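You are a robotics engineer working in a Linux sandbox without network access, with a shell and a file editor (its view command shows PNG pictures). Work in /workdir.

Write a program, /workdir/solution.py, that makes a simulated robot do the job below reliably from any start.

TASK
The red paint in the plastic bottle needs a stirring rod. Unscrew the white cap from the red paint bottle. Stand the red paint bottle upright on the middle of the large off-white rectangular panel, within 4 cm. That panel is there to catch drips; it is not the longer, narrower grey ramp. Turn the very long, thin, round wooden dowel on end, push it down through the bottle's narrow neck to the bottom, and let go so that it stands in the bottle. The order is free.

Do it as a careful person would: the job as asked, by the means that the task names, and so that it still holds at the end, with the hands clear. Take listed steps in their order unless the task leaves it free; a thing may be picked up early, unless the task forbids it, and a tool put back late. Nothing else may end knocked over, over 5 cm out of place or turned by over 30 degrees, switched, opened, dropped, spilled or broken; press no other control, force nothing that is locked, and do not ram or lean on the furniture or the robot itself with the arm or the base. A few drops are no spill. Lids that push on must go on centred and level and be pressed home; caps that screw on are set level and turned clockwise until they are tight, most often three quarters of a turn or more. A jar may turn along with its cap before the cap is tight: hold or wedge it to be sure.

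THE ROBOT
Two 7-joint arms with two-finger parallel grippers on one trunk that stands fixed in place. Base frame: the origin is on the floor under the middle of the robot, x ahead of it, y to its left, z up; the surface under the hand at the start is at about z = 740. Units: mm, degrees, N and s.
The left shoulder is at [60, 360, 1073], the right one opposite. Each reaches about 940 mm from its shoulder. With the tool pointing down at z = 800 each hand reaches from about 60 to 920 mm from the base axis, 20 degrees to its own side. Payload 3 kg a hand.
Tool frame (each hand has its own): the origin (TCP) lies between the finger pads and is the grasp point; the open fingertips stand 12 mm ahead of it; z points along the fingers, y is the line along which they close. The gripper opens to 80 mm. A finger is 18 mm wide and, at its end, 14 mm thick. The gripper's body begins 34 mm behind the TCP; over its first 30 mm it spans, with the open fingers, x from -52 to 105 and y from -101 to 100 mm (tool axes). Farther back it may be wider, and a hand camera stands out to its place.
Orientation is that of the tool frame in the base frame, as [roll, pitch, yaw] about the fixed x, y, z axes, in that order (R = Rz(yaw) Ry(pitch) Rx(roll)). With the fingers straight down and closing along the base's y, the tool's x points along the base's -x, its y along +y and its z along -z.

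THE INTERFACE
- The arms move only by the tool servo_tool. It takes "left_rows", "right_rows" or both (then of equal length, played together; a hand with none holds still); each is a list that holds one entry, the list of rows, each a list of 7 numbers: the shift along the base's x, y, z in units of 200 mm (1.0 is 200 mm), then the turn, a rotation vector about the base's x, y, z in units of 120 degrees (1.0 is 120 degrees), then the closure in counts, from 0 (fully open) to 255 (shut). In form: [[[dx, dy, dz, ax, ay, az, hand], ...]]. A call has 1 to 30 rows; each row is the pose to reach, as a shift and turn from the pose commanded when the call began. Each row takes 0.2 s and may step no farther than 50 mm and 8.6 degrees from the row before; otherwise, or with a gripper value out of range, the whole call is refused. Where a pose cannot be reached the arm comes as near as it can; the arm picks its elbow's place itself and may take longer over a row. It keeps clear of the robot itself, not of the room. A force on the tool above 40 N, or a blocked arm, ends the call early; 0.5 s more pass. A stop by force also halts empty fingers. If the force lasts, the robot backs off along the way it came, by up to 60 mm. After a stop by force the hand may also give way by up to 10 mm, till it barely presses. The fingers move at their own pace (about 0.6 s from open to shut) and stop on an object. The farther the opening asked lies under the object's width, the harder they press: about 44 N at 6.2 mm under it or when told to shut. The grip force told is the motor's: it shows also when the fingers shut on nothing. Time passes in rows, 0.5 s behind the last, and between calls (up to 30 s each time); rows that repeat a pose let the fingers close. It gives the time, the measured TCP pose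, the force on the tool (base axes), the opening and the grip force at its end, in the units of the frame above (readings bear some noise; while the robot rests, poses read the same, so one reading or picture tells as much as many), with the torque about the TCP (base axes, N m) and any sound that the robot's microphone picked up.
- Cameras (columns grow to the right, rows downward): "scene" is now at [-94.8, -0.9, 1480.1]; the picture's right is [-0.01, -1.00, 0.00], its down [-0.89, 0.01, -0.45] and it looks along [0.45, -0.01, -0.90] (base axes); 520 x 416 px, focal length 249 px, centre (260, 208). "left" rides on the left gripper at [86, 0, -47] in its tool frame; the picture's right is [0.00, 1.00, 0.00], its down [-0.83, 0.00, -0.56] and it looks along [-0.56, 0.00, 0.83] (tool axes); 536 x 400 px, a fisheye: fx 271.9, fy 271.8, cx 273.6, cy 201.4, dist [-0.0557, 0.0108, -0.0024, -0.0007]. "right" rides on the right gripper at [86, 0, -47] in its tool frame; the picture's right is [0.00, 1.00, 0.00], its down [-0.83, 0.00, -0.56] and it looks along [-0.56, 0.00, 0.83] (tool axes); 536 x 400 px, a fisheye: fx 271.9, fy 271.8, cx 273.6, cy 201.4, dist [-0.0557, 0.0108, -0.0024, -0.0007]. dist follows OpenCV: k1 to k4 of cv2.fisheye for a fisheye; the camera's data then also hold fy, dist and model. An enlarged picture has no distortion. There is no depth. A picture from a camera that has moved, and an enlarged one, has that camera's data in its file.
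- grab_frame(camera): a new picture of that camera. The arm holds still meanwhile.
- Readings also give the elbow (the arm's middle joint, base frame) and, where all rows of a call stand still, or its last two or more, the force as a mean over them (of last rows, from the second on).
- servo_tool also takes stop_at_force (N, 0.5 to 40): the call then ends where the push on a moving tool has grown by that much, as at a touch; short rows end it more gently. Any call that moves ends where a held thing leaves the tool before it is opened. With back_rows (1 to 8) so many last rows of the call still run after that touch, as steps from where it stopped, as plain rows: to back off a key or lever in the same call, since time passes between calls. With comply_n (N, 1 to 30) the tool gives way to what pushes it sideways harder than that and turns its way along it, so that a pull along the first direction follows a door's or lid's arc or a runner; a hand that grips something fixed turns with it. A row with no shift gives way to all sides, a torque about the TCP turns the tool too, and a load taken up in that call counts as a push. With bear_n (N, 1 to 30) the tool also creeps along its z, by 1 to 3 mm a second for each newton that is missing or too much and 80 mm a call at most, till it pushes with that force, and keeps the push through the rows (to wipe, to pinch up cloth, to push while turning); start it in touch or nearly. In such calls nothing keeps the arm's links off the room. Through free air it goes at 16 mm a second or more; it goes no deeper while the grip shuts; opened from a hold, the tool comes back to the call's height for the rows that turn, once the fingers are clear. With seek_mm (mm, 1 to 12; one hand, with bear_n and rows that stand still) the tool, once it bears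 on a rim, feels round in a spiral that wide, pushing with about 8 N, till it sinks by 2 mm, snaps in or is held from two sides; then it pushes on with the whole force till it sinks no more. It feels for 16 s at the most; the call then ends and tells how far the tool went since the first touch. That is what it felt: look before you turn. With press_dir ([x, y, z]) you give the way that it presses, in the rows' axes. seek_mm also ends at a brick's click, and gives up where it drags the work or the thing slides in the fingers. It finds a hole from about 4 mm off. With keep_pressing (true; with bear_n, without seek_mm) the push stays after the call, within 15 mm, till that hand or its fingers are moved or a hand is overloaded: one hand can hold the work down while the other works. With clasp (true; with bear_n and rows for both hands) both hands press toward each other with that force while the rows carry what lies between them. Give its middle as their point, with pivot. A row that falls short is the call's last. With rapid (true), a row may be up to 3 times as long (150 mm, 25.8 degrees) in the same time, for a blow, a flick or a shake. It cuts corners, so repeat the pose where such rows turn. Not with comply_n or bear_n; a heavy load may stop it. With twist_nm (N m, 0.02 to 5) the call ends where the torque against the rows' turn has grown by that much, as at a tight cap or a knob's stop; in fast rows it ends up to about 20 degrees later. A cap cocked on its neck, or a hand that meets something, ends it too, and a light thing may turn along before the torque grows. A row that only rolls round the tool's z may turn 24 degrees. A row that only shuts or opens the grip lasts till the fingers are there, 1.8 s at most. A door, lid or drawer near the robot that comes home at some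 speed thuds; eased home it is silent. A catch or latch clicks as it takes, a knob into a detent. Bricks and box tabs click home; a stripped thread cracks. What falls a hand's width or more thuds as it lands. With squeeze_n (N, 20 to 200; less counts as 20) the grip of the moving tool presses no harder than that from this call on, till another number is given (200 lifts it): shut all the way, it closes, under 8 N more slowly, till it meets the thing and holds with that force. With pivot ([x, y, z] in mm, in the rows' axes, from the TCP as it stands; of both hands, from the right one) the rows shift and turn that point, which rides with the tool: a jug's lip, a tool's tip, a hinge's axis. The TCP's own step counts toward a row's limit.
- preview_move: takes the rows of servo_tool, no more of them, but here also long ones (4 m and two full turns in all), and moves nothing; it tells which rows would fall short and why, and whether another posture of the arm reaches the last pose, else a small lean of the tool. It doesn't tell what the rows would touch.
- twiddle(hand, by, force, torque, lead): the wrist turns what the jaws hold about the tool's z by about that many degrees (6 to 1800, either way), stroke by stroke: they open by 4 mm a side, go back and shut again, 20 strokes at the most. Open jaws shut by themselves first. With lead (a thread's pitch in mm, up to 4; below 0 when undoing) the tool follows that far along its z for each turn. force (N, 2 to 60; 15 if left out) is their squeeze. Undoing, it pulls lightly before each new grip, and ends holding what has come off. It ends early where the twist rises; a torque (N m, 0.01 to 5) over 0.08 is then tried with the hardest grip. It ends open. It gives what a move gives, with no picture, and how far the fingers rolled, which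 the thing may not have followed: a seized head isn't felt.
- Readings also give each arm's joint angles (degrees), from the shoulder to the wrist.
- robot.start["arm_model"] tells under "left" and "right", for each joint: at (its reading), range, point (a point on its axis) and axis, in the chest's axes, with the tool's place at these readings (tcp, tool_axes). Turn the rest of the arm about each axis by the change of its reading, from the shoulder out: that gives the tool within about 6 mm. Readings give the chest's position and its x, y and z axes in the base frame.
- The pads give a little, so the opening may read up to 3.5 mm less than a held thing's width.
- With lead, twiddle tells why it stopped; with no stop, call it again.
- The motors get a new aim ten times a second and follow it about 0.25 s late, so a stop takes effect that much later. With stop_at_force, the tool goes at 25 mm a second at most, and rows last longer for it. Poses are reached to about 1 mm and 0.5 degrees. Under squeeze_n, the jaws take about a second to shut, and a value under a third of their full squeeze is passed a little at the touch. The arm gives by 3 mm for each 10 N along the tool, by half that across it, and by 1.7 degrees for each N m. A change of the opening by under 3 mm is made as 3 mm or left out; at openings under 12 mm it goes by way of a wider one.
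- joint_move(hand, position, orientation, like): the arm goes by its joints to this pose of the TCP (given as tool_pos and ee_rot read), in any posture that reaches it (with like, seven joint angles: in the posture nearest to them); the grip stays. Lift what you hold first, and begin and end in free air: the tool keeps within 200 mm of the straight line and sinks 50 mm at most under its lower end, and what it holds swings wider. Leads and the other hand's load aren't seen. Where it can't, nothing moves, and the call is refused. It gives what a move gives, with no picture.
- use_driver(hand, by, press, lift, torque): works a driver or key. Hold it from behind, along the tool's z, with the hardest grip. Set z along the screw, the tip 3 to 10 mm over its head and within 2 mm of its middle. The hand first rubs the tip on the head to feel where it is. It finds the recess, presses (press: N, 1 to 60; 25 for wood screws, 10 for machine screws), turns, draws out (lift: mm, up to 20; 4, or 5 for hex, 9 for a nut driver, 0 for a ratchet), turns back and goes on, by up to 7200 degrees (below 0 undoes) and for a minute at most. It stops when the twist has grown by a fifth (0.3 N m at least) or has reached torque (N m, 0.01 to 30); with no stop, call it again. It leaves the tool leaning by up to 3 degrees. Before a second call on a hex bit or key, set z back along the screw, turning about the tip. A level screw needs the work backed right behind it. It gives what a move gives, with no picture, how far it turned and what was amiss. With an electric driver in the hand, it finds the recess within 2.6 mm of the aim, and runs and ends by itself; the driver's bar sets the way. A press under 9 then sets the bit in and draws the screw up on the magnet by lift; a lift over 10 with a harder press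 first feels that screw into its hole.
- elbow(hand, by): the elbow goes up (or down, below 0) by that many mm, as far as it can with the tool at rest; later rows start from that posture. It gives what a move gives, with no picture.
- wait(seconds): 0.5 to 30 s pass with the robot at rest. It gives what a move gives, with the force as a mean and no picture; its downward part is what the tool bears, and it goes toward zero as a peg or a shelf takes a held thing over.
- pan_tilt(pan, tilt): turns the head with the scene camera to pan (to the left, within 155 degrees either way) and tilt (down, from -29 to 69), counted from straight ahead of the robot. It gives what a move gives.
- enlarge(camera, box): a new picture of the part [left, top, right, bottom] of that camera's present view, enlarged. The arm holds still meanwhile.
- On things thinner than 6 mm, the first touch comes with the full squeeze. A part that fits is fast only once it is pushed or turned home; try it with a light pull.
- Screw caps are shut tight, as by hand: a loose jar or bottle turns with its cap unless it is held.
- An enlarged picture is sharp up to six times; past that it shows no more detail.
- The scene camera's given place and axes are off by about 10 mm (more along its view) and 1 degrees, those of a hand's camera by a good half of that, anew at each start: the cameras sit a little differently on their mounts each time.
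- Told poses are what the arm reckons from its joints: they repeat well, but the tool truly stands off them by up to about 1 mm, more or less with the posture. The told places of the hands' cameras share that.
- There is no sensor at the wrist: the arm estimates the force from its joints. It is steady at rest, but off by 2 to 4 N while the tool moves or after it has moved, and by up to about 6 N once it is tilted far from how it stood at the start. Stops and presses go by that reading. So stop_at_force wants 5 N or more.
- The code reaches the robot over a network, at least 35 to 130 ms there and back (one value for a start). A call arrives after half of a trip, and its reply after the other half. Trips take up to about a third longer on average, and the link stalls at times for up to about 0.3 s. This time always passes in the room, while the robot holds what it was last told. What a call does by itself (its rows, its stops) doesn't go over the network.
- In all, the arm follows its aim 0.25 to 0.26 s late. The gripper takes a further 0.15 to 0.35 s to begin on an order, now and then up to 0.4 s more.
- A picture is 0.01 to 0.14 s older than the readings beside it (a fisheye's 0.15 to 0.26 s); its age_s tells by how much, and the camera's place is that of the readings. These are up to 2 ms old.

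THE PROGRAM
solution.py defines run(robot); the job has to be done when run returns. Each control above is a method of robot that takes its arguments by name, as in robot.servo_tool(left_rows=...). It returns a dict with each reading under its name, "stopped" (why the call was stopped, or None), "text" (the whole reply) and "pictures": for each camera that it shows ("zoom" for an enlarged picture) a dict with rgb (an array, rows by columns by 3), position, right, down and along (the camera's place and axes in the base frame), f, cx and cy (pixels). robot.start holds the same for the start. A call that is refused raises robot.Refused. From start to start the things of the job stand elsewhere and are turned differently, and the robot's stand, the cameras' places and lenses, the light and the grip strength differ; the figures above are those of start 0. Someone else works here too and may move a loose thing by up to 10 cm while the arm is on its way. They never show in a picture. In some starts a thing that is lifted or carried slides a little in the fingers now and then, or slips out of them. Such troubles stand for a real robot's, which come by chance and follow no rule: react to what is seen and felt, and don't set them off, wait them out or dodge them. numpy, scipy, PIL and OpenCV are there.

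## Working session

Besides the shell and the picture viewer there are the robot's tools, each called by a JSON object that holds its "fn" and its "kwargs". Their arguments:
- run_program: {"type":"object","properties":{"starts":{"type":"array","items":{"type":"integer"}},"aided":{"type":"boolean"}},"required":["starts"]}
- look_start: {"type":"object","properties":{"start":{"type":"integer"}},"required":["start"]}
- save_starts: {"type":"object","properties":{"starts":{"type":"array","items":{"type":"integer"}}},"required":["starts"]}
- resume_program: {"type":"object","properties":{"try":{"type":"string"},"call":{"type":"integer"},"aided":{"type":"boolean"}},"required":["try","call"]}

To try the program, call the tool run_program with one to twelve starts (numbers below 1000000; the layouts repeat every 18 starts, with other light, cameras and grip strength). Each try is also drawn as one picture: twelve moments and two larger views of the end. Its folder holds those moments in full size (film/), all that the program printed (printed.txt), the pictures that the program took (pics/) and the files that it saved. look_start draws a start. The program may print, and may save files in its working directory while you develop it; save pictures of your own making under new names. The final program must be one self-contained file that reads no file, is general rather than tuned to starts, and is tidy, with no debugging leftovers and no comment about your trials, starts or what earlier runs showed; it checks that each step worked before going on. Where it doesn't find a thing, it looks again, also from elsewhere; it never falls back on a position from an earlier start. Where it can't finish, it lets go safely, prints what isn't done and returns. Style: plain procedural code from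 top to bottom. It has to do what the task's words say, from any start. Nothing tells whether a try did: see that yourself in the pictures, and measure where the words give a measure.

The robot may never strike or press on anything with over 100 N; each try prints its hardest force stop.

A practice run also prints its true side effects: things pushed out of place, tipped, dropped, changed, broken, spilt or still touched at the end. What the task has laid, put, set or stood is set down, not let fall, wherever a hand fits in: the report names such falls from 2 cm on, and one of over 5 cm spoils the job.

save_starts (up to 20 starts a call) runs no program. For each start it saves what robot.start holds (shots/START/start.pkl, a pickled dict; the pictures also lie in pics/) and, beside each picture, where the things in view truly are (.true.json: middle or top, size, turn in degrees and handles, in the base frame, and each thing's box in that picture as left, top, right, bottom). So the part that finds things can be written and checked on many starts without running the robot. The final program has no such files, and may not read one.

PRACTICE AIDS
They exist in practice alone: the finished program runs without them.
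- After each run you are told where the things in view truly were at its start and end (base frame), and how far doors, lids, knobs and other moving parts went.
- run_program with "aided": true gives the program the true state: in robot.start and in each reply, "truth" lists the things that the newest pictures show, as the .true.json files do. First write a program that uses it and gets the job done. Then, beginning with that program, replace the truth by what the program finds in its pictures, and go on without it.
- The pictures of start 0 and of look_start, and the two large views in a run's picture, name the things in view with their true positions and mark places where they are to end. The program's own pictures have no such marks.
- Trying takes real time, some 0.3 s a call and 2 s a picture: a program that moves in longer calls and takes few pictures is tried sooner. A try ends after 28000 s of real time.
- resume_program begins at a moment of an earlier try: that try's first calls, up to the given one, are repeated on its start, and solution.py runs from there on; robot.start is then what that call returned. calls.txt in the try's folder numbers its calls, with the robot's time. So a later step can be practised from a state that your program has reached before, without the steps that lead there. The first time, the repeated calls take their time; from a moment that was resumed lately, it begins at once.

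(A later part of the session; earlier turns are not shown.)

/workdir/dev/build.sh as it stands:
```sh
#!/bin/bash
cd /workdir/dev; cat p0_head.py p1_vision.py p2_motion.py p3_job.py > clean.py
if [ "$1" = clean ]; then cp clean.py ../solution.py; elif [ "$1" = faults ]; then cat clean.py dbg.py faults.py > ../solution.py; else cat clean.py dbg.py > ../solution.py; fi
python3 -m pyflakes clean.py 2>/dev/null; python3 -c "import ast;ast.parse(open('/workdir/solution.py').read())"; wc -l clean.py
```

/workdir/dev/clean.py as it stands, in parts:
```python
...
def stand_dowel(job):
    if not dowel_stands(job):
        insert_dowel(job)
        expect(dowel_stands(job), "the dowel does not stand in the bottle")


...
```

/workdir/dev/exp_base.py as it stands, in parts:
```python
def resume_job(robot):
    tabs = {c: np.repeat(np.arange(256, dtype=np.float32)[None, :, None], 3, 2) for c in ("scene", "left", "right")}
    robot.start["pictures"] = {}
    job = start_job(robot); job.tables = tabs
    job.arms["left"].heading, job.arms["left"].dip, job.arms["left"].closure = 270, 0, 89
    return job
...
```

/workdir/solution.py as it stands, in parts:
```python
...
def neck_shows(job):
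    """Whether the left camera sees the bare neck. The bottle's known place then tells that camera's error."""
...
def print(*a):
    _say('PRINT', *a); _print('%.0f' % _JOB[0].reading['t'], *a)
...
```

{"fn": "run_program", "kwargs": {"starts": [846,856,864,865,866,867]}}

```text
start 846: the program ran to its end; ended at 246 s after 153 calls; force stops 0; side effects: none; picture: runs/080_start846/film.png
truly, at the start (base frame, mm): red paint bottle middle [396.0, 56.0, 806.0], turned -92.0 degrees; spare floor panel middle [472.0, 371.0, 744.0], turned -19.0 degrees; wooden dowel middle [450.0, -222.0, 742.0], turned -30.0 degrees; spare wheel middle [670.0, -245.0, 751.0], turned -90.0 degrees; model timber middle [735.0, -138.0, 747.0], turned -85.0 degrees; model timber middle [750.0, -160.0, 747.0], turned -86.0 degrees; model pallet middle [775.0, -255.0, 745.0], turned -99.0 degrees; green battery middle [680.0, -350.0, 750.0], turned -86.0 degrees; lid middle [396.0, 56.0, 862.0], turned -92.0 degrees; far cab door middle [549.0, -545.0, 899.0], turned to 0.0 degrees (shut 0.0, open 80.0); model timber middle [760.0, -75.0, 747.0], turned -104.0 degrees; model skip middle [680.0, 5.0, 763.0], turned 0.0 degrees; blue model drum middle [895.0, -150.0, 771.0], turned -90.0 degrees
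truly, at the end (base frame, mm): red paint bottle middle [472.0, 377.0, 814.0], turned -90.0 degrees; spare floor panel middle [472.0, 371.0, 744.0], turned -19.0 degrees; wooden dowel middle [478.0, 379.0, 892.0], turned -180.0 degrees; lid middle [454.0, -71.0, 754.0], turned 153.0 degrees; model skip middle [680.0, 5.0, 763.0], turned 0.0 degrees; spare wheel middle [670.0, -245.0, 751.0], turned -90.0 degrees; model timber middle [735.0, -138.0, 747.0], turned -85.0 degrees; model timber middle [760.0, -75.0, 747.0], turned -104.0 degrees; model timber middle [750.0, -160.0, 747.0], turned -86.0 degrees
truly, parts that move: far cab door turns from 0 (shut) to 80 (open) degrees: 0 at the start, 0 to 0 on the way, 0 at the end; near cab door turns from 0 (shut) to 80 (open) degrees: 0 at the start, 0 to 0 on the way, 0 at the end; truck front wheels turns from 0 (shut) to 360 (open) degrees: -0 at the start, -0 to -0 on the way, -0 at the end
246 The open bottle stands on the panel with the dowel in it.
arm contacts: ['elbow call at 138 -> [115.1, -388.9, 1393.9]']

start 856: the program ran to its end; ended at 249 s after 165 calls; force stops 0; side effects: none; picture: runs/080_start856/film.png
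truly, at the start (base frame, mm): red paint bottle middle [534.0, 103.0, 806.0], turned 145.0 degrees; spare floor panel middle [465.0, 285.0, 744.0], turned -127.0 degrees; wooden dowel middle [450.0, -222.0, 742.0], turned -30.0 degrees; lid middle [534.0, 103.0, 862.0], turned 145.0 degrees
truly, at the end (base frame, mm): red paint bottle middle [465.0, 281.0, 814.0], turned 145.0 degrees; spare floor panel middle [465.0, 285.0, 744.0], turned -127.0 degrees; wooden dowel middle [465.0, 288.0, 892.0], turned 176.0 degrees; lid middle [458.0, -69.0, 754.0], turned 27.0 degrees; model skip middle [680.0, 5.0, 763.0], turned 0.0 degrees; spare wheel middle [670.0, -245.0, 751.0], turned -90.0 degrees; model timber middle [735.0, -138.0, 747.0], turned -85.0 degrees; model timber middle [760.0, -75.0, 747.0], turned -104.0 degrees; model timber middle [750.0, -160.0, 747.0], turned -86.0 degrees
truly, parts that move: near cab door turns from 0 (shut) to 80 (open) degrees: 0 at the start, 0 to 0 on the way, 0 at the end; far cab door turns from 0 (shut) to 80 (open) degrees: 0 at the start, 0 to 0 on the way, 0 at the end; truck front wheels turns from 0 (shut) to 360 (open) degrees: -0 at the start, -0 to -0 on the way, -0 at the end
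249 The open bottle stands on the panel with the dowel in it.
arm contacts: ['elbow call at 136 -> [117.1, -387.0, 1392.9]']

start 864: the program ran to its end; ended at 251 s after 154 calls; force stops 0; side effects: none; picture: runs/080_start864/film.png
truly, at the start (base frame, mm): red paint bottle middle [396.0, 56.0, 806.0], turned -92.0 degrees; spare floor panel middle [472.0, 371.0, 744.0], turned -19.0 degrees; wooden dowel middle [450.0, -222.0, 742.0], turned -30.0 degrees; lid middle [396.0, 56.0, 862.0], turned -92.0 degrees; far cab door middle [549.0, -545.0, 899.0], turned to 0.0 degrees (shut 0.0, open 80.0)
truly, at the end (base frame, mm): red paint bottle middle [467.0, 376.0, 814.0], turned -97.0 degrees; spare floor panel middle [472.0, 371.0, 744.0], turned -19.0 degrees; wooden dowel middle [467.0, 383.0, 892.0], turned 178.0 degrees; lid middle [460.0, -71.0, 754.0], turned 152.0 degrees; model skip middle [680.0, 5.0, 763.0], turned 0.0 degrees; spare wheel middle [670.0, -245.0, 751.0], turned -90.0 degrees; model timber middle [735.0, -138.0, 747.0], turned -85.0 degrees; model timber middle [760.0, -75.0, 747.0], turned -104.0 degrees
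truly, parts that move: far cab door turns from 0 (shut) to 80 (open) degrees: 0 at the start, 0 to 0 on the way, 0 at the end; near cab door turns from 0 (shut) to 80 (open) degrees: 0 at the start, 0 to 0 on the way, 0 at the end; truck front wheels turns from 0 (shut) to 360 (open) degrees: -0 at the start, -0 to -0 on the way, -0 at the end
250 The open bottle stands on the panel with the dowel in it.
arm contacts: ['elbow call at 141 -> [120.0, -405.0, 1390.9]']

start 865: the program ran to its end; ended at 261 s after 159 calls; force stops 0; side effects: none; picture: runs/080_start865/film.png
truly, at the start (base frame, mm): red paint bottle middle [334.0, -14.0, 806.0], turned 152.0 degrees; spare floor panel middle [465.0, 433.0, 744.0], turned -65.0 degrees; wooden dowel middle [400.0, -222.0, 742.0], turned -30.0 degrees; spare wheel middle [620.0, -245.0, 751.0], turned -90.0 degrees; model timber middle [685.0, -138.0, 747.0], turned -85.0 degrees; model timber middle [700.0, -160.0, 747.0], turned -86.0 degrees; model pallet middle [725.0, -255.0, 745.0], turned -99.0 degrees; green battery middle [630.0, -350.0, 750.0], turned -86.0 degrees; far cab door middle [499.0, -545.0, 899.0], turned to 0.0 degrees (shut 0.0, open 80.0); model timber middle [710.0, -75.0, 747.0], turned -104.0 degrees; paint brush middle [714.0, 291.0, 745.0], turned 5.0 degrees; lid middle [334.0, -14.0, 862.0], turned 152.0 degrees
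truly, at the end (base frame, mm): red paint bottle middle [463.0, 439.0, 814.0], turned 152.0 degrees; spare floor panel middle [465.0, 433.0, 744.0], turned -65.0 degrees; wooden dowel middle [463.0, 445.0, 892.0], turned 180.0 degrees; lid middle [409.0, -60.0, 754.0], turned 36.0 degrees; model skip middle [630.0, 5.0, 763.0], turned 0.0 degrees; model timber middle [685.0, -138.0, 747.0], turned -85.0 degrees; model timber middle [710.0, -75.0, 747.0], turned -104.0 degrees; spare wheel middle [620.0, -245.0, 751.0], turned -90.0 degrees; model timber middle [700.0, -160.0, 747.0], turned -86.0 degrees; cup of nuts middle [755.0, 15.0, 770.0], turned -90.0 degrees
truly, parts that move: far cab door turns from 0 (shut) to 80 (open) degrees: 0 at the start, 0 to 0 on the way, 0 at the end; near cab door turns from 0 (shut) to 80 (open) degrees: 0 at the start, 0 to 0 on the way, 0 at the end; truck front wheels turns from 0 (shut) to 360 (open) degrees: -0 at the start, -0 to -0 on the way, -0 at the end; drill switch turns from 0 (shut) to 24 (open) degrees: -0 at the start, -0 to -0 on the way, -0 at the end
260 The open bottle stands on the panel with the dowel in it.
arm contacts: []

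start 866: the program ran to its end; ended at 226 s after 135 calls; force stops 0; side effects: none; picture: runs/080_start866/film.png
truly, at the start (base frame, mm): red paint bottle middle [481.0, 37.0, 806.0], turned -3.0 degrees; spare floor panel middle [492.0, 364.0, 744.0], turned -66.0 degrees; wooden dowel middle [450.0, -222.0, 742.0], turned -30.0 degrees; spare wheel middle [670.0, -245.0, 751.0], turned -90.0 degrees; far cab door middle [549.0, -545.0, 899.0], turned to 0.0 degrees (shut 0.0, open 80.0); green battery middle [680.0, -350.0, 750.0], turned -86.0 degrees; model timber middle [750.0, -160.0, 747.0], turned -86.0 degrees; model pallet middle [775.0, -255.0, 745.0], turned -99.0 degrees; model timber middle [735.0, -138.0, 747.0], turned -85.0 degrees; lid middle [481.0, 37.0, 862.0], turned -3.0 degrees; model timber middle [760.0, -75.0, 747.0], turned -104.0 degrees; model pallet middle [795.0, -375.0, 745.0], turned -69.0 degrees
truly, at the end (base frame, mm): red paint bottle middle [488.0, 357.0, 814.0], turned -9.0 degrees; spare floor panel middle [492.0, 364.0, 744.0], turned -66.0 degrees; wooden dowel middle [488.0, 364.0, 892.0], turned -179.0 degrees; lid middle [460.0, -73.0, 754.0], turned -119.0 degrees; model skip middle [680.0, 5.0, 763.0], turned 0.0 degrees; spare wheel middle [670.0, -245.0, 751.0], turned -90.0 degrees; model timber middle [735.0, -138.0, 747.0], turned -85.0 degrees; model timber middle [760.0, -75.0, 747.0], turned -104.0 degrees; model timber middle [750.0, -160.0, 747.0], turned -86.0 degrees
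truly, parts that move: far cab door turns from 0 (shut) to 80 (open) degrees: 0 at the start, 0 to 0 on the way, 0 at the end; near cab door turns from 0 (shut) to 80 (open) degrees: 0 at the start, 0 to 0 on the way, 0 at the end; truck front wheels turns from 0 (shut) to 360 (open) degrees: -0 at the start, -0 to -0 on the way, -0 at the end
226 The open bottle stands on the panel with the dowel in it.
arm contacts: ['elbow call at 117 -> [116.8, -411.0, 1390.7]']

start 867: the program ran to its end; ended at 253 s after 157 calls; force stops 0; side effects: none; picture: runs/080_start867/film.png
truly, at the start (base frame, mm): red paint bottle middle [401.0, 151.0, 806.0], turned 121.0 degrees; spare floor panel middle [465.0, 431.0, 744.0], turned -24.0 degrees; wooden dowel middle [450.0, -172.0, 742.0], turned -30.0 degrees; lid middle [401.0, 151.0, 862.0], turned 121.0 degrees; model skip middle [680.0, 55.0, 763.0], turned 0.0 degrees; model timber middle [735.0, -88.0, 747.0], turned -85.0 degrees; model timber middle [760.0, -25.0, 747.0], turned -104.0 degrees; model timber middle [750.0, -110.0, 747.0], turned -86.0 degrees; spare wheel middle [670.0, -195.0, 751.0], turned -90.0 degrees
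truly, at the end (base frame, mm): red paint bottle middle [456.0, 426.0, 814.0], turned 122.0 degrees; spare floor panel middle [465.0, 431.0, 744.0], turned -24.0 degrees; wooden dowel middle [455.0, 426.0, 892.0], turned -180.0 degrees; lid middle [434.0, -66.0, 754.0], turned 6.0 degrees; model skip middle [680.0, 55.0, 763.0], turned 0.0 degrees; spare wheel middle [670.0, -195.0, 751.0], turned -90.0 degrees; model timber middle [735.0, -88.0, 747.0], turned -85.0 degrees; model timber middle [750.0, -110.0, 747.0], turned -86.0 degrees; model timber middle [760.0, -25.0, 747.0], turned -104.0 degrees
truly, parts that move: near cab door turns from 0 (shut) to 80 (open) degrees: 0 at the start, 0 to 0 on the way, 0 at the end; far cab door turns from 0 (shut) to 80 (open) degrees: 0 at the start, 0 to 0 on the way, 0 at the end; truck front wheels turns from 0 (shut) to 360 (open) degrees: -0 at the start, -0 to -0 on the way, -0 at the end
253 The open bottle stands on the panel with the dowel in it.
arm contacts: ['elbow call at 143 -> [125.0, -372.0, 1393.0]']
```

```bash
cd /workdir; for d in runs/080_*; do echo $d $(grep "choose_dowel_grip  ->" $d/trace.txt | tail -1 | sed 's/.*-> //' | cut -c1-45) $(grep "measure_tip (" $d/trace.txt | tail -1 | sed 's/.*measure_tip//' | cut -c1-70); done; dev/build.sh clean; cp solution.py dev/final_v12.py; awk 'length>120' solution.py | wc -l; cat dev/p0_head.py dev/p1_vision.py
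```

```text
runs/080_start846 ([ 423.4 -264.4], 239.95, 50.00) < pick_dowel (, [ 0. 9.5 -190.5]) -> [ 0.6 12.5 -197.2] < insert_dowel
runs/080_start856 ([ 424.4 -259.9], 239.13, 50.00) < pick_dowel (, [ 0. 9.5 -190.5]) -> [ -1.9 19.2 -192.6] < insert_dowel
runs/080_start864 ([ 426.5 -266.6], 240.12, 50.00) < pick_dowel (, [ 0. 9.5 -190.5]) -> [ 2.2 16. -191.8] < insert_dowel
runs/080_start865 ([ 369.8 -266.2], 239.58, 50.00) < pick_dowel (, [ 0. 9.5 -190.5]) -> [ 1. 10.8 -194.2] < insert_dowel
runs/080_start866 ([ 421.6 -268.8], 239.77, 50.00) < pick_dowel (, [ 0. 9.5 -190.5]) -> [ 1.6 13.8 -191.9] < insert_dowel
runs/080_start867 ([ 423.1 -220.7], 240.36, 50.00) < pick_dowel (, [ 0. 9.5 -190.5]) -> [ 1.3 10.4 -192.4] < insert_dowel
1098 clean.py
0
"""Open the red paint bottle, stand the dowel in it and put it on the off-white panel.

The right hand brings the closed bottle to a clear spot that both arms reach. There the left hand
holds its body from the side while the right unscrews the cap, sets it down, and pushes the dowel
in. The left hand then carries the bottle to the panel.

Units are mm and degrees, in the base frame. A hand's attitude is a heading and a dip: dip 90 has the
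fingers straight down with the camera toward the heading, dip 0 has them level with the camera on top.
"""
from types import SimpleNamespace

import cv2
import numpy as np
from scipy.spatial.transform import Rotation

BENCH, BENCH_COLOUR = 740.0, (32.0, 29.5, 27.0)
PANEL_LENGTH, PANEL_WIDTH, PANEL_THICKNESS = 160.0, 100.0, 8.0
DOWEL_LENGTH, DOWEL_RADIUS = 281.0, 2.5
BODY_RADIUS, CAP_RADIUS = 32.0, 15.0
SHOULDER, CAP_RIM, MOUTH, CAP_TOP = 88.0, 108.0, 133.0, 136.0   # heights above the bottle's base

# The bottle from the base up, as cones: (height, radius, height, radius, look).
OTHER, RED, WHITE = 0, 1, 2
OPEN_BOTTLE = [(0, 32, 9, 32, RED), (9, 32, 75, 32, OTHER), (75, 32, 84, 32, RED), (84, 32, 103, 13, RED),
               (103, 15, 105.5, 15, OTHER), (105.5, 12, MOUTH, 12, RED)]
CLOSED_BOTTLE = OPEN_BOTTLE[:4] + [(103, 15, CAP_TOP, 15, WHITE)]

# The part of the bench that is searched, and the part where both arms reach well: x from, x to, y from, y to.
AREA = (200.0, 920.0, -640.0, 860.0)
SHARED = (390.0, 580.0, -90.0, 160.0)
MAP_STEP = 2.0
UP = np.array([0.0, 0.0, 1.0])

# Places from which each hand looks down on the bench, and the headings from which it looks at the cap.
VIEW_HEIGHT = 1165.0
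VIEWS = {"left": [(390, 400), (470, 200), (450, 620), (320, 300)],
         "right": [(390, -150), (470, -40), (470, -300), (320, -220)]}
PARKED = {"left": (390, 600), "right": (390, -330)}
CAP_HEADINGS = {"left": (215, 170, 125), "right": (145, 190, 235)}
RIGHT_SHOULDER, RIGHT_REACH = (60.0, -360.0), 750.0

# Heights of the grasp point above the bottle's base. A level hand passes under the one that twists the cap at
# LOW_GRIP, and clears the panel at BODY_GRIP.
HOVER, TWIST_GRIP, CAP_GRIP, BODY_GRIP, LOW_GRIP = 175.0, 129.0, 121.0, 62.0, 58.0
CARRY_HEIGHT = BENCH + PANEL_THICKNESS + 8
FINGERTIP = 12.0

# The cap is twisted with the fingers aslant, so that its ribs do not wedge in the grooves of their pads.
TWIST_DIP = 102.0

# The room that a step needs, as discs: (map, toward the hand's heading, to its left, radius).
BOTTLE_ROOM = [("specks", 0, 0, 40), ("specks", 0, -45, 30), ("specks", -55, 0, 38), ("tall", -65, 0, 108),
               ("tall", -170, 0, 70)]
CAP_ROOM = [("specks", 0, 0, 38), ("things", 0, 35, 22), ("things", 0, -35, 22), ("tall", 0, 0, 55),
            ("tall", 90, 0, 35)]
PICK_ROOM = [("things", 0, 25, 16), ("things", 0, -25, 16), ("tall", 0, 78, 32), ("tall", 0, -78, 32),
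             ("tall", 85, 0, 60), ("tall", -25, 0, 36)]

# The hand with its wrist, as boxes in the tool's axes: (x from, x to, y from, y to, z from, z to).
HAND_BOXES = [(-14, 14, -58, 58, -36, 14), (-26, 26, -106, 106, -105, -30), (-56, 110, -34, 34, -110, -34),
              (-56, 75, -60, 60, -200, -100)]


class Setback(Exception):
    """A step did not come out as it should."""


def expect(condition, trouble):
    if not condition:
        raise Setback(trouble)


# ---------------------------------------------------------------- pictures

def point(xy, z):
    return np.array([xy[0], xy[1], z], float)


def toward(heading):
    return np.array([np.cos(np.radians(heading)), np.sin(np.radians(heading))])


def heading_of(way):
    return np.degrees(np.arctan2(way[1], way[0])) % 360


def distance(a, b):
    """Distance over the bench, heights aside."""
    return float(np.hypot(a[0] - b[0], a[1] - b[1]))


def ramp(value, low, high):
    return np.clip((value - low) / (high - low), 0, 1)


def project(pic, points):
    """Pixel (column, row) of points of the base frame."""
    axes = np.array([pic["right"], pic["down"], pic["along"]])
    x, y, z = np.moveaxis((np.asarray(points, float) - pic["position"]) @ axes.T, -1, 0)
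    if pic.get("model") == "fisheye":
        off_axis = np.hypot(x, y) + 1e-9
        angle = np.arctan2(off_axis, z)
        capped = np.minimum(angle, 1.3)
        scale = angle * np.polyval([*pic["dist"][::-1], 1], capped ** 2) / off_axis
    else:
        scale = 1 / np.maximum(z, 1.0)
    return np.stack([pic["cx"] + pic["f"] * scale * x, pic["cy"] + pic.get("fy", pic["f"]) * scale * y], -1)


def sample(pic, layer, points):
    """Values of a layer of the picture at a 2-D array of points; 0 where they are out of view."""
    return cv2.remap(layer, project(pic, points).astype(np.float32), None, cv2.INTER_LINEAR)


def grid(z, step):
    """The searched area as an array of points at height z; rows go with x, columns with y."""
    x, y = np.meshgrid(np.arange(AREA[0], AREA[1], step), np.arange(AREA[2], AREA[3], step), indexing="ij")
    return np.dstack([x, y, np.full_like(x, z)])


def useful_pixels(pic):
    """All of a picture but a hand camera's rim and the hand's own fingers."""
    rows, columns = np.indices(pic["rgb"].shape[:2])
    if pic.get("model") != "fisheye":
        return np.ones(rows.shape, bool)
    return (np.hypot(columns - pic["cx"], rows - pic["cy"]) < 0.94 * pic["f"]) & (rows < 258)


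def colour_table(pic):
    """A look-up table that takes out a camera's colour cast and brightness, judged by the dark bench."""
    points = grid(BENCH, 5.0)
    x, y = points[..., 0], points[..., 1]
    shown = sample(pic, useful_pixels(pic).astype(np.float32), points) > 0.99
    colours = sample(pic, pic["rgb"], points)[shown & (abs(x - 520) < 100) & (abs(y - 150) < 450)]
    value = colours.mean(1)
    bench = colours[value < 2.2 * np.percentile(value, 15)].mean(0)
    levels = np.arange(256)
    light = np.where(levels < 11, levels / 3295, ((levels + 14) / 269) ** 2.4)
    gains = np.interp(BENCH_COLOUR, levels, light) / np.interp(bench, levels, light)
    return np.interp(np.outer(light, gains), light, levels).astype(np.float32)[None]


def add_colours(pic, table):
    """Adds layers from 0 to 1 that tell how much each pixel looks like each material."""
    rgb = cv2.GaussianBlur(cv2.LUT(pic["rgb"], table), (0, 0), 0.7)
    r, g, b = np.moveaxis(rgb, -1, 0)
    value, seen = rgb.mean(2), useful_pixels(pic)
    dull = seen & (r < 1.5 * b + 4) & (b < 1.2 * r + 4) & (value < 75)
    bench = float(np.median(value[dull])) if dull.sum() > 500 else 30.0
    pic["smooth"] = rgb
    pic["seen"] = seen.astype(np.float32)
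    pic["red"] = ramp((r - 1.6 * g) / (r + 25), 0.1, 0.35) * ramp((b - g) / (r + 25), -0.01, 0.05)
    pic["white"] = ramp(rgb.min(2) / bench, 2.2, 3.2) * ramp(rgb.min(2) / (rgb.max(2) + 1), 0.6, 0.72)
    pic["wood"] = ramp(g / bench, 1.5, 2.3) * ramp((g - b) / (g + 10), 0.1, 0.18) * ramp(g / (r + 1), 0.66, 0.74)
    grey = (r < 1.6 * b + 3) & (rgb.max(2) < 1.25 * r + 4)
    pic["bare"] = (grey & (0.38 * bench < value) & (value < 2.3 * bench)).astype(np.float32)
    return pic


def fill_hull(image, pixels, value):
    hull = cv2.convexHull(np.round(np.clip(pixels, -2000, 2000) * 16).astype(np.int32))
    cv2.fillConvexPoly(image, hull, value, cv2.LINE_8, 4)


def large_patches(mask, least):
    """The mask without its patches of fewer than least cells."""
    _, labels, stats, _ = cv2.connectedComponentsWithStats(mask.astype(np.uint8))
    return mask & (stats[labels, cv2.CC_STAT_AREA] >= least)


def climb(score, start, steps, halvings):
    """Pattern search for the highest score; steps holds the directions to try, at full size."""
    best, top = np.array(start, float), score(np.array(start, float))
    for size in 0.5 ** np.arange(halvings + 1):
        for _ in range(25):
            before = top
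            for step in steps:
                for trial in (best + size * step, best - size * step):
                    value = score(trial)
                    if value > top:
                        best, top = trial, value
                        break
            if top == before:
                break
    return best, top


# ---------------------------------------------------------------- finding the bottle

def draw_bottle(pic, base, shape, margin=0.0):
    """The upright bottle as the camera would see it: an image of RED, WHITE, and OTHER elsewhere.

    With a margin the whole outline is filled."""
    circle = np.c_[toward(np.arange(0, 360, 10)).T, np.zeros(36)]
    image = np.zeros(pic["red"].shape, np.uint8)
    for low, low_radius, high, high_radius, look in shape:
        rims = np.r_[circle * (low_radius + margin) + low * UP, circle * (high_radius + margin) + high * UP]
        fill_hull(image, project(pic, base + rims), 1 if margin else look)
    return image


def fit_bottle(pic, base, shape, height=False):
    """Moves the bottle's drawing onto the picture. Returns its base and a match up to 1."""
    evidence = {RED: 2 * pic["red"] - 1, WHITE: 2 * pic["white"] - 1}

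    def score(guess):
        image = draw_bottle(pic, guess, shape)
        return sum(cv2.sumElems(cv2.bitwise_and(layer, layer, mask=cv2.compare(image, look, cv2.CMP_EQ)))[0]
                   for look, layer in evidence.items())

    steps = list(4 * np.eye(3)[:2])
    if height:
        sight = base + SHOULDER * UP - pic["position"]
        steps += [4 * UP, 6 * sight / np.linalg.norm(sight)]
    best, top = climb(score, base, steps, 4)
    return best, top / max(np.count_nonzero(draw_bottle(pic, best, shape)), 150)


def find_bottle(pic, shape, near=None):
    """The base of the standing bottle, anywhere on the bench or near a former base; None if it does not show."""
    step = 3.0
    base_height = BENCH if near is None else near[2]
    points = grid(base_height + SHOULDER, step)
    red = (sample(pic, pic["red"], points) > 0.5).astype(np.uint8)
    red = cv2.morphologyEx(red, cv2.MORPH_OPEN, np.ones((3, 3), np.uint8))
    count, labels, stats, _ = cv2.connectedComponentsWithStats(red)
    best, top = None, 0.5 if near is None else 0.3
    for blob in range(1, count):
        if 800 < stats[blob, cv2.CC_STAT_AREA] * step ** 2 < 9000:
            guess = point(points[labels == blob].mean(0), base_height)
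            if near is None or distance(guess, near) < 160:
                base, match = fit_bottle(pic, guess, shape)
                if match > top:
                    best, top = base, match
    return best


# ---------------------------------------------------------------- finding the panel

def beyond_panel(x, y, heading):
    """How far points lie outside a panel with its middle at the origin; below 0 inside."""
    c, s = toward(heading)
    return np.maximum(abs(c * x + s * y) - PANEL_LENGTH / 2, abs(c * y - s * x) - PANEL_WIDTH / 2)


def find_panel(pic, hidden, least):
    """The panel's middle and heading, or None.

    hidden marks pixels where something may cover it; least is the share of it that has to show."""
    step = 4.0
    known = pic["seen"] * (hidden == 0)
    points = grid(BENCH + PANEL_THICKNESS / 2, step)
    evidence = sample(pic, (2 * pic["white"] - 1) * known, points)
    known = sample(pic, known, points)
    x, y = np.mgrid[-27:28, -27:28] * step
    best, top = None, least
    for heading in range(0, 180, 4):
        out = beyond_panel(x, y, heading)
        inside, around = ramp(-out, 0, step), ramp(out, 0, step) * (out < 14)
        template = (inside / inside.sum() - around / around.sum()).astype(np.float32) / 2
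        score = cv2.filter2D(evidence, -1, template, borderType=cv2.BORDER_CONSTANT)
        cell = np.unravel_index(score.argmax(), score.shape)
        possible = cv2.filter2D(known, -1, abs(template), borderType=cv2.BORDER_CONSTANT)[cell]
        if score[cell] > max(top, 0.75 * possible):
            best, top = (points[cell][:2], heading), score[cell]
    return best


def find_whole_panel(pic):
    return find_panel(pic, pic["red"] > 0.5, 0.7)


# ---------------------------------------------------------------- finding the dowel

def wooden_lines(pic, shortest):
    """Thin straight pieces of wood lying on the bench, each as its two ends. Specks may join them, not end them."""
    step = 1.5
    points = grid(BENCH + DOWEL_RADIUS, step)
    rgb = sample(pic, pic["smooth"], points).astype(np.uint8)
    stands_out = cv2.absdiff(rgb, cv2.medianBlur(rgb, 15)).max(2) > 18
    mask = stands_out & (sample(pic, pic["wood"], points) > 0.4)
    found = cv2.HoughLinesP(mask.astype(np.uint8), 1, np.pi / 360, int(0.4 * shortest / step),
                            minLineLength=0.5 * shortest / step, maxLineGap=8)
    cloud, solid = points[mask][:, :2], large_patches(mask, 16)[mask]
    lines = []
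    for column_a, row_a, column_b, row_b in [] if found is None else found.reshape(-1, 4):
        a, b = points[row_a, column_a, :2], points[row_b, column_b, :2]
        for _ in range(4):
            middle, along = (a + b) / 2, (b - a) / np.linalg.norm(b - a)
            reach = (cloud - middle) @ along
            band = np.flatnonzero(abs((cloud - middle) @ [-along[1], along[0]]) < 5)
            band = band[np.argsort(reach[band])]
            piece = np.r_[0, np.cumsum(np.diff(reach[band]) > 14)]
            near = cloud[band[(piece == piece[abs(reach[band]).argmin()]) & solid[band]]]
            if len(near) < 16:
                break
            middle = near.mean(0)
            along = np.linalg.svd(near - middle, full_matrices=False)[2][0]
            reach = (near - middle) @ along
            a, b = middle + reach.min() * along, middle + reach.max() * along
            if distance(a, b) < 0.5 * shortest:
                break
        if distance(a, b) >= shortest and 2 < len(near) * step ** 2 / distance(a, b) < 9.5:
            lines.append((a, b))
    return lines


def find_dowel(pic):
    """The two ends of the lying dowel, the one farther right first; None unless all of it shows."""
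    lines = [sorted(line, key=lambda end: end[1]) for line in wooden_lines(pic, DOWEL_LENGTH - 22)
             if distance(*line) < DOWEL_LENGTH + 22]
    return min(lines, key=lambda line: abs(distance(*line) - DOWEL_LENGTH), default=None)


def find_hanging_dowel(pic, other, ahead):
    """Heading and slope from the level left camera to the dowel's lowest visible point, or None.

    It is looked for around the heading ahead; other is the same view with the dowel elsewhere."""
    slope, heading = np.mgrid[0.3:-0.8:-0.004, ahead - 22:ahead + 22:0.2]
    points = pic["position"] + np.dstack([*toward(heading), slope])
    bright = other["smooth"] > np.percentile(other["smooth"], 70)
    gain = np.median(pic["smooth"][bright] / other["smooth"][bright])
    now, before = sample(pic, pic["smooth"], points), gain * sample(pic, other["smooth"], points)
    r, g, b = np.moveaxis(now, -1, 0)
    mask = (abs(now - before) > 8 + 0.2 * before).any(2) & (g > 1.15 * b) & (g > 0.5 * r)
    mask = cv2.morphologyEx(mask.astype(np.uint8), cv2.MORPH_OPEN, np.ones((5, 5), np.uint8))
    mask = cv2.morphologyEx(mask, cv2.MORPH_CLOSE, np.ones((15, 1), np.uint8))
    _, labels, stats, _ = cv2.connectedComponentsWithStats(mask)
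    for blob in 1 + np.argsort(-stats[1:, cv2.CC_STAT_HEIGHT]):
        rows, columns = np.nonzero(labels == blob)
        widths = np.bincount(rows)[rows]
        width = np.sort(widths)[len(widths) // 2]
        hangs_from_above = rows[0] < 12 or now[rows[0] - 12, columns[0]].max() < 15
        if hangs_from_above and rows[-1] - rows[0] > 12 and 5 < width < 110:
            clean = abs(widths - width) < 0.15 * width + 1
            line = np.polyfit(rows[clean], heading[0, columns[clean]], 1)
            return np.polyval(line, rows[-1]), slope[rows[-1], 0]
    return None


# ---------------------------------------------------------------- free room on the bench

def cell(places):
    """Row and column of the bench's map."""
    first, last = np.reshape(AREA, (2, 2)).T
    return ((np.clip(places, first, last - MAP_STEP) - first) / MAP_STEP).round().astype(int)


def map_bench(views, dowel, low_things):
    """Distances from each cell of the searched area to the nearest speck, thing and possibly tall thing.

    views pairs pictures with a mask of pixels to leave out. low_things lists discs (middle, radius).
    The dowel and what lies beyond the bench's near edge count as specks only."""
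    points = grid(BENCH, MAP_STEP)
    taken, known = np.zeros((2, *points.shape[:2]), bool)
    for pic, left_out in views:
        taken |= sample(pic, pic["seen"] * (1 - pic["bare"]) * (left_out == 0), points) > 0.5
        known |= sample(pic, pic["seen"], points) > 0.5
    edge = np.argmax((known & ~taken).sum(1) > 0.6 * known.sum(1))
    taken |= ~known
    specks = large_patches(taken, 8)
    things = cv2.morphologyEx(taken.astype(np.uint8), cv2.MORPH_OPEN, np.ones((6, 6), np.uint8))
    things[:edge + 5] = 0
    ends = [tuple(cell(end)[::-1].tolist()) for end in dowel]
    things = cv2.line(things, *ends, 0, int(44 / MAP_STEP)) > 0
    tall = things.copy()
    for middle, radius in low_things:
        tall &= np.linalg.norm(points[..., :2] - middle[:2], axis=2) > radius
    return {name: MAP_STEP * cv2.distanceTransform((~mask).astype(np.uint8), cv2.DIST_L2, 5)
            for name, mask in (("specks", specks), ("things", things), ("tall", tall))}


def spare_room(maps, places, heading, needs):
    """By how much a hand with this heading stays clear at each place; below 0 where it does not fit."""
    spare = np.inf
    for name, ahead, aside, radius in needs:
        rows, columns = cell(places + ahead * toward(heading) + aside * toward(heading + 90)).T
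        spare = np.minimum(spare, maps[name][rows, columns] - radius)
    return spare


def choose_place(maps, bounds, wish, needs):
    """The place within bounds that has room to spare and lies nearest to the wish."""
    places = np.mgrid[bounds[0]:bounds[1]:5, bounds[2]:bounds[3]:5].reshape(2, -1).T
    spare = spare_room(maps, places, 270, needs)
    best = np.argmax(np.minimum(spare, 18) - 0.12 * np.linalg.norm(places - wish, axis=1))
    expect(spare[best] > -15, "there is no clear place on the bench")
    return places[best]
```

View /workdir/runs/080_start846/film.png

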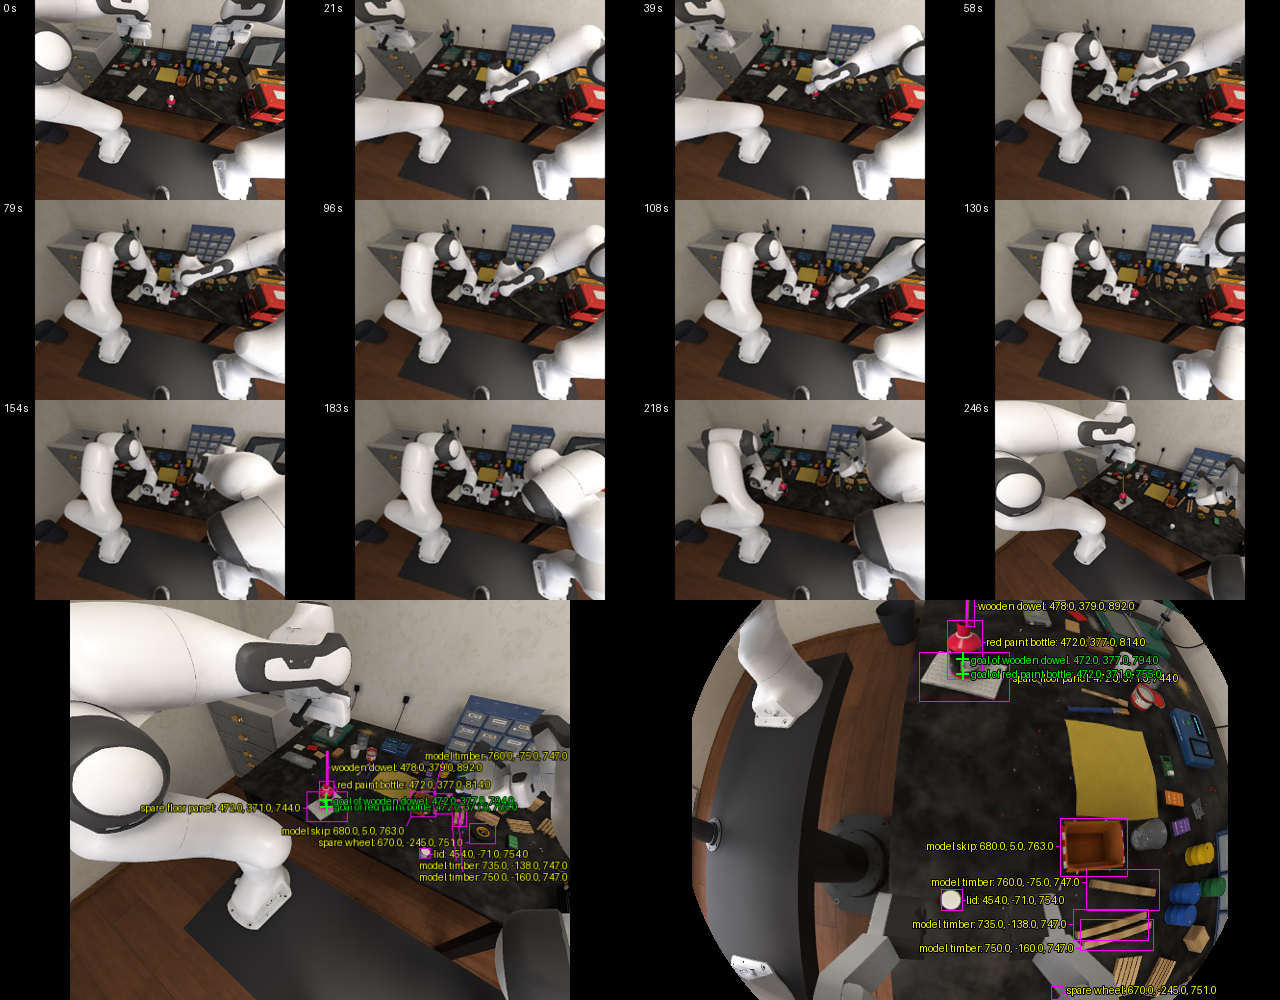

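```bash
cd /workdir; cat dev/exp_base.py; ls dev; ls runs/078_start857; grep -n "" runs/079_start846/calls.txt | sed -n 85,112p | cut -c1-160; grep -n "choose_place\|survey\|find_whole_panel\|measure_camera\|see_bottle  ->\|fit_bottle" runs/079_start846/trace.txt | head -40 | cut -c1-170
```

```text
def resume_job(robot):
    tabs = {c: np.repeat(np.arange(256, dtype=np.float32)[None, :, None], 3, 2) for c in ("scene", "left", "right")}
    robot.start["pictures"] = {}
    job = start_job(robot); job.tables = tabs
    job.arms["left"].heading, job.arms["left"].dip, job.arms["left"].closure = 270, 0, 89
    return job
def things(job, cam="right"):
    r = job.robot.grab_frame(camera=cam)
    return {t["name"].split()[-1]: (t["centre"], t.get("tilt"), t["yaw"]) for t in r["truth"] if t["name"] in ("lid", "red paint bottle")}
build.sh
clean.py
dbg.py
e1.py
e2.py
elb.py
exp_base.py
exp_cap.py
exp_deep.py
exp_pinch.py
exp_touch.py
faults.py
faults_lean.py
final_v1.py
final_v10.py
final_v11.py
final_v12.py
final_v2.py
final_v3.py
final_v4.py
final_v6.py
final_v7.py
final_v8.py
final_v9.py
kin.py
lib0.py
margins.py
mont.py
moved.py
p0_head.py
p1_vision.py
p2_motion.py
p3_job.py
rank.py
replay.py
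score.py
sheet.py
shots.pkl
show.py
slides.py
st1.py
sum.py
t1.py
t10.py
t11.py
t12.py
t13.py
t14.py
t15.pkl
t15.py
t16.py
t17.py
t2.py
t3.py
t4.py
t5.py
t6.py
t7.py
t8.py
t8b.py
t9.py
v1
calls.txt
film
film.png
pics
printed.txt
solution.py
85:85 137.6 s servo_tool
86:86 139.3 s elbow
87:87 139.3 s grab_frame
88:88 141.7 s servo_tool
89:89 141.7 s grab_frame
90:90 142.8 s servo_tool
91:91 144.0 s servo_tool
92:92 146.5 s servo_tool
93:93 147.6 s servo_tool
94:94 149.4 s servo_tool
95:95 152.6 s servo_tool
96:96 152.6 s grab_frame
97:97 154.4 s servo_tool
98:98 157.5 s servo_tool
99:99 159.1 s servo_tool
100:100 160.6 s elbow
101:101 160.7 s grab_frame
102:102 163.0 s servo_tool
103:103 163.1 s grab_frame
104:104 164.2 s servo_tool
105:105 166.2 s servo_tool
106:106 167.3 s servo_tool
107:107 167.4 s grab_frame
108:108 168.7 s servo_tool
109:109 170.4 s servo_tool
110:110 172.7 s servo_tool
111:111 176.6 s servo_tool
112:112 180.4 s servo_tool
2:   1.8 PIC 0 survey<attempt 
3:   1.8 fit_bottle ({}, [392.1  80.9 740. ]) -> ([397.3  65.9 740. ], 0.72) < find_bottle
5:   4.7 PIC 1 survey<attempt 
6:   4.7 fit_bottle ({}, [383.2  50.4 740. ]) -> ([388.2  63.4 740. ], 0.92) < find_bottle
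7:   4.7 find_panel  -> ([472. 376.], 160) < find_whole_panel
8:   4.7 find_dowel  -> ([ 369.8 -346.2], [514.1 -96.5]) < survey
9:   4.7 choose_place  -> [480.  40.] < survey
13:  10.0 fit_bottle ({}, [381.4  66.4 740. ]) -> ([391.9  59.6 740. ], 0.94) < find_bottle
15:  11.5 PIC 3 measure_camera<w 
16:  11.5 fit_bottle ({}, [391.9  59.6 740. ]) -> ([389.4  60.6 747.8], 0.94) < measure_camera
18:  14.6 PIC 4 measure_camera<w 
19:  14.6 fit_bottle ({}, [391.9  59.6 740. ]) -> ([388.   54.2 747.6], 0.96) < measure_camera
21:  17.6 PIC 5 measure_camera<w 
22:  17.6 fit_bottle ({}, [391.9  59.6 740. ]) -> ([390.8  48.9 748.2], 0.95) < measure_camera
23:  17.6 measure_camera  -> [396.1  55.4 740. ] < hover_over_cap
27:  21.2 fit_bottle ({}, [396.1  55.4 740. ]) -> ([396.6  56.4 740. ], 0.94) < see_bottle
31:  24.6 fit_bottle ({}, [396.6  56.4 756. ]) -> ([396.8  55.9 756.3], 0.92) < carry
34:  28.3 fit_bottle ({}, [455.7  44.7 756. ]) -> ([456.   45.1 755.5], 0.92) < carry
37:  30.4 fit_bottle ({}, [480.  40. 756.]) -> ([479.7  39.3 755.5], 0.92) < carry
48:  42.8 fit_bottle ({}, [479.7  39.3 740. ]) -> ([477.9  39.5 740. ], 0.96) < see_bottle
53:  52.5 fit_bottle ({}, [477.9  39.5 740. ]) -> ([477.9  39.8 740. ], 0.96) < see_bottle
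59:  58.0 fit_bottle ({}, [477.9  39.8 740. ]) -> ([477.4  39.8 740. ], 0.95) < see_bottle
85: 104.9 choose_place  -> [452.4 -70.2] < put_cap_down
100: 123.0 fit_bottle ({}, [477.4  39.8 740. ]) -> ([475.7  30.8 734.5], 0.90) < neck_shows
284: 356.3 fit_bottle ({}, [477.4  39.8 756. ]) -> ([477.9  39.3 756. ], 0.85) < carry
287: 360.0 fit_bottle ({}, [476.9  99.3 756. ]) -> ([476.6  99.3 755.8], 0.87) < carry
290: 363.7 fit_bottle ({}, [475.6 159.3 756. ]) -> ([475.1 159.  755.8], 0.87) < carry
293: 367.4 fit_bottle ({}, [474.3 219.  756. ]) -> ([474.  218.8 755.8], 0.87) < carry
296: 370.8 fit_bottle ({}, [473.3 271.8 756. ]) -> ([473.3 271.8 756. ], 0.87) < carry
299: 372.2 fit_bottle ({}, [473.2 283.8 756. ]) -> ([473.2 283.6 756. ], 0.86) < carry
302: 373.7 fit_bottle ({}, [473.  295.6 756. ]) -> ([473.  296.8 755.7], 0.86) < carry
305: 375.3 fit_bottle ({}, [472.9 308.8 756. ]) -> ([472.8 307.6 755.7], 0.87) < carry
308: 376.9 fit_bottle ({}, [472.7 319.6 756. ]) -> ([472.7 320.3 756.5], 0.86) < carry
311: 378.4 fit_bottle ({}, [472.5 332.3 756. ]) -> ([472.3 332.1 755.7], 0.86) < carry
314: 379.9 fit_bottle ({}, [472.2 344.1 756. ]) -> ([472.2 344.1 756.4], 0.86) < carry
317: 382.4 fit_bottle ({}, [472. 376. 756.]) -> ([472.3 376.  755.5], 0.86) < carry
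319: 382.4 fit_bottle ({}, [473.6 376.3 755.5]) -> ([488.9 385.3 755.5], 0.52) < find_bottle
320: 382.4 fit_bottle ({}, [511.5 397.6 755.5]) -> ([488.5 385.1 755.5], 0.52) < find_bottle
333: 402.5 fit_bottle ({}, [464.4 378.2 748. ]) -> ([471.9 378.2 748. ], 0.41) < find_bottle
```

```bash
cd /workdir; tail -n +1095 runs/078_start857/solution.py | tail -30; head -5 runs/078_start857/calls.txt
```

```text
    else:
        print("The open bottle stands on the panel with the dowel in it.")

def resume_job(robot):
    tabs = {c: np.repeat(np.arange(256, dtype=np.float32)[None, :, None], 3, 2) for c in ("scene", "left", "right")}
    robot.start["pictures"] = {}
    job = start_job(robot); job.tables = tabs
    job.arms["left"].heading, job.arms["left"].dip, job.arms["left"].closure = 270, 0, 89
    return job
def things(job, cam="right"):
    r = job.robot.grab_frame(camera=cam)
    return {t["name"].split()[-1]: (t["centre"], t.get("tilt"), t["yaw"]) for t in r["truth"] if t["name"] in ("lid", "red paint bottle")}
def run(robot):
    job = resume_job(robot); job.bottle = np.array([501., 42, 740]); job.panel = (np.array([509., 434]), 58); job.cap = np.array([480., -68])
    job.dowel = job.dowel_home = [np.array([418., -441]), np.array([560., -198])]
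    global move, lift_elbow
    def tell(tag):
        r = job.reading; print(tag, r["right_tool_pos"], np.round(r["right_joint angles"]), r["right_elbow"], (r["stopped"] or "")[:40], [l for l in r["text"].split("\n") if "leant" in l or "hardest" in l])
    m, le = move, lift_elbow
    def move(*a, **k):
        try: return m(*a, **k)
        finally: tell("m")
    def lift_elbow(job): le(job); tell("  E")
    print(pick_dowel(job))
1 1.4 s servo_tool
2 1.5 s grab_frame
3 3.5 s servo_tool
4 3.6 s grab_frame
5 6.5 s servo_tool
```

```bash
cd /workdir; cat dev/clean.py dev/exp_base.py > solution.py; cat >> solution.py <<'E'

def run(robot):
    job = resume_job(robot); job.bottle = np.array([477.4, 39.8, 740]); job.panel = (np.array([472., 376]), 160); job.cap = np.array([452.4, -70.2])
    job.dowel = job.dowel_home = [np.array([377.9, -343.5]), np.array([520., -97.3])]
    job.arms["right"].closure = 0
    global move, choose_dowel_grip, measure_tip, see_dowel
    m, c, t, s = move, choose_dowel_grip, measure_tip, see_dowel
    def move(*a, **k):
        try: return m(*a, **k)
        finally:
            hits = [l for l in job.reading["text"].split("\n") if "leant" in l or "hardest" in l]
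            if hits: print(hits)
    def choose_dowel_grip(*a): r = c(*a); print("grip", r); return r
    def measure_tip(job, tip): r = t(job, tip); print("tip", tip, r); return r
    def see_dowel(*a): r = s(*a); print("see", r); return r
    stand_dowel(job); print("stands")
E
```

```text
(no output)
```

{"fn": "resume_program", "kwargs": {"try": "079_start846", "call": 93}}

```text
start 846: the program crashed; ended at 203 s after 34 calls; force stops 0; side effects: paint red is still touched; dowel is still touched; picture: runs/081_start846/film.png
truly, at the start (base frame, mm): red paint bottle middle [396.0, 56.0, 806.0], turned -92.0 degrees; spare floor panel middle [472.0, 371.0, 744.0], turned -19.0 degrees; wooden dowel middle [450.0, -222.0, 742.0], turned -30.0 degrees; spare wheel middle [670.0, -245.0, 751.0], turned -90.0 degrees; model timber middle [735.0, -138.0, 747.0], turned -85.0 degrees; model timber middle [750.0, -160.0, 747.0], turned -86.0 degrees; model pallet middle [775.0, -255.0, 745.0], turned -99.0 degrees; green battery middle [680.0, -350.0, 750.0], turned -86.0 degrees; lid middle [396.0, 56.0, 862.0], turned -92.0 degrees; far cab door middle [549.0, -545.0, 899.0], turned to 0.0 degrees (shut 0.0, open 80.0); model timber middle [760.0, -75.0, 747.0], turned -104.0 degrees; model skip middle [680.0, 5.0, 763.0], turned 0.0 degrees; blue model drum middle [895.0, -150.0, 771.0], turned -90.0 degrees
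truly, at the end (base frame, mm): red paint bottle middle [477.0, 40.0, 806.0], turned -92.0 degrees; spare floor panel middle [472.0, 371.0, 744.0], turned -19.0 degrees; wooden dowel middle [481.0, 42.0, 1013.0], turned 180.0 degrees; lid middle [453.0, -70.0, 754.0], turned 151.0 degrees; stray screw middle [632.0, -57.0, 742.0], turned -106.0 degrees; model skip middle [680.0, 5.0, 763.0], turned 0.0 degrees; model timber middle [760.0, -75.0, 747.0], turned -104.0 degrees; model timber middle [735.0, -138.0, 747.0], turned -85.0 degrees; yellow duster middle [773.0, 156.0, 740.0], its own corners [[673.0, 260.0, 741.0], [667.0, 62.0, 741.0], [866.0, 56.0, 742.0], [872.0, 253.0, 741.0]], 100% lying open; cup of nuts middle [805.0, 15.0, 770.0], turned -90.0 degrees; model timber middle [750.0, -160.0, 747.0], turned -86.0 degrees; spare wheel middle [670.0, -245.0, 751.0], turned -90.0 degrees; paint brush middle [764.0, 291.0, 745.0], turned 5.0 degrees; model pallet middle [775.0, -255.0, 745.0], turned -99.0 degrees; orange battery middle [910.0, 90.0, 750.0], turned -96.0 degrees; paint stirrer middle [791.0, 334.0, 744.0], turned -10.0 degrees
truly, parts that move: far cab door turns from 0 (shut) to 80 (open) degrees: 0 at the start, 0 to 0 on the way, 0 at the end; near cab door turns from 0 (shut) to 80 (open) degrees: 0 at the start, 0 to 0 on the way, 0 at the end; truck front wheels turns from 0 (shut) to 360 (open) degrees: -0 at the start, -0 to -0 on the way, -0 at the end
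grip [array([ 443.72091877, -322.45563702]), np.float64(239.73251778651786), np.float64(25.0)]
see (array([ 448.96450611, -325.52433069]), np.float64(239.6626379025069), np.float64(117.11010578023031))
see (array([ 448.48385853, -327.10847764]), np.float64(239.6791858084161), np.float64(98.00847064341602))
see (array([ 448.55272717, -327.14848282]), np.float64(239.8480806030238), np.float64(-30.36958475417301))
tip [   0.     9.5 -165.5] [  -3.78196965    1.96439092 -177.98270939]
Traceback (most recent call last):
  File "solution.py", line 1124, in run
    stand_dowel(job); print("stands")
    ~~~~~~~~~~~^^^^^
  File "solution.py", line 1005, in stand_dowel
    insert_dowel(job)
    ~~~~~~~~~~~~^^^^^
  File "solution.py", line 985, in insert_dowel
    expect(-12 < above < 50 and holds(job, "right"), "the dowel did not reach the bottle's bottom")
    ~~~~~~^^^^^^^^^^^^^^^^^^^^^^^^^^^^^^^^^^^^^^^^^^^^^^^^^^^^^^^^^^^^^^^^^^^^^^^^^^^^^^^^^^^^^^^^^
  File "solution.py", line 70, in expect
    raise Setback(trouble)
<run_path>.Setback: the dowel did not reach the bottle's bottom
```

```bash
cd /workdir; python - <<'E'
s=open('solution.py').read()
s=s.replace("""    stand_dowel(job); print("stands")""","""    job.arms["right"].camera_error = np.array([8.2, 0.2, -7.9]); print(neck_shows(job), job.arms["left"].camera_error)
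    stand_dowel(job); print("stands")""")
open('solution.py','w').write(s)
E
```

```text
(no output)
```

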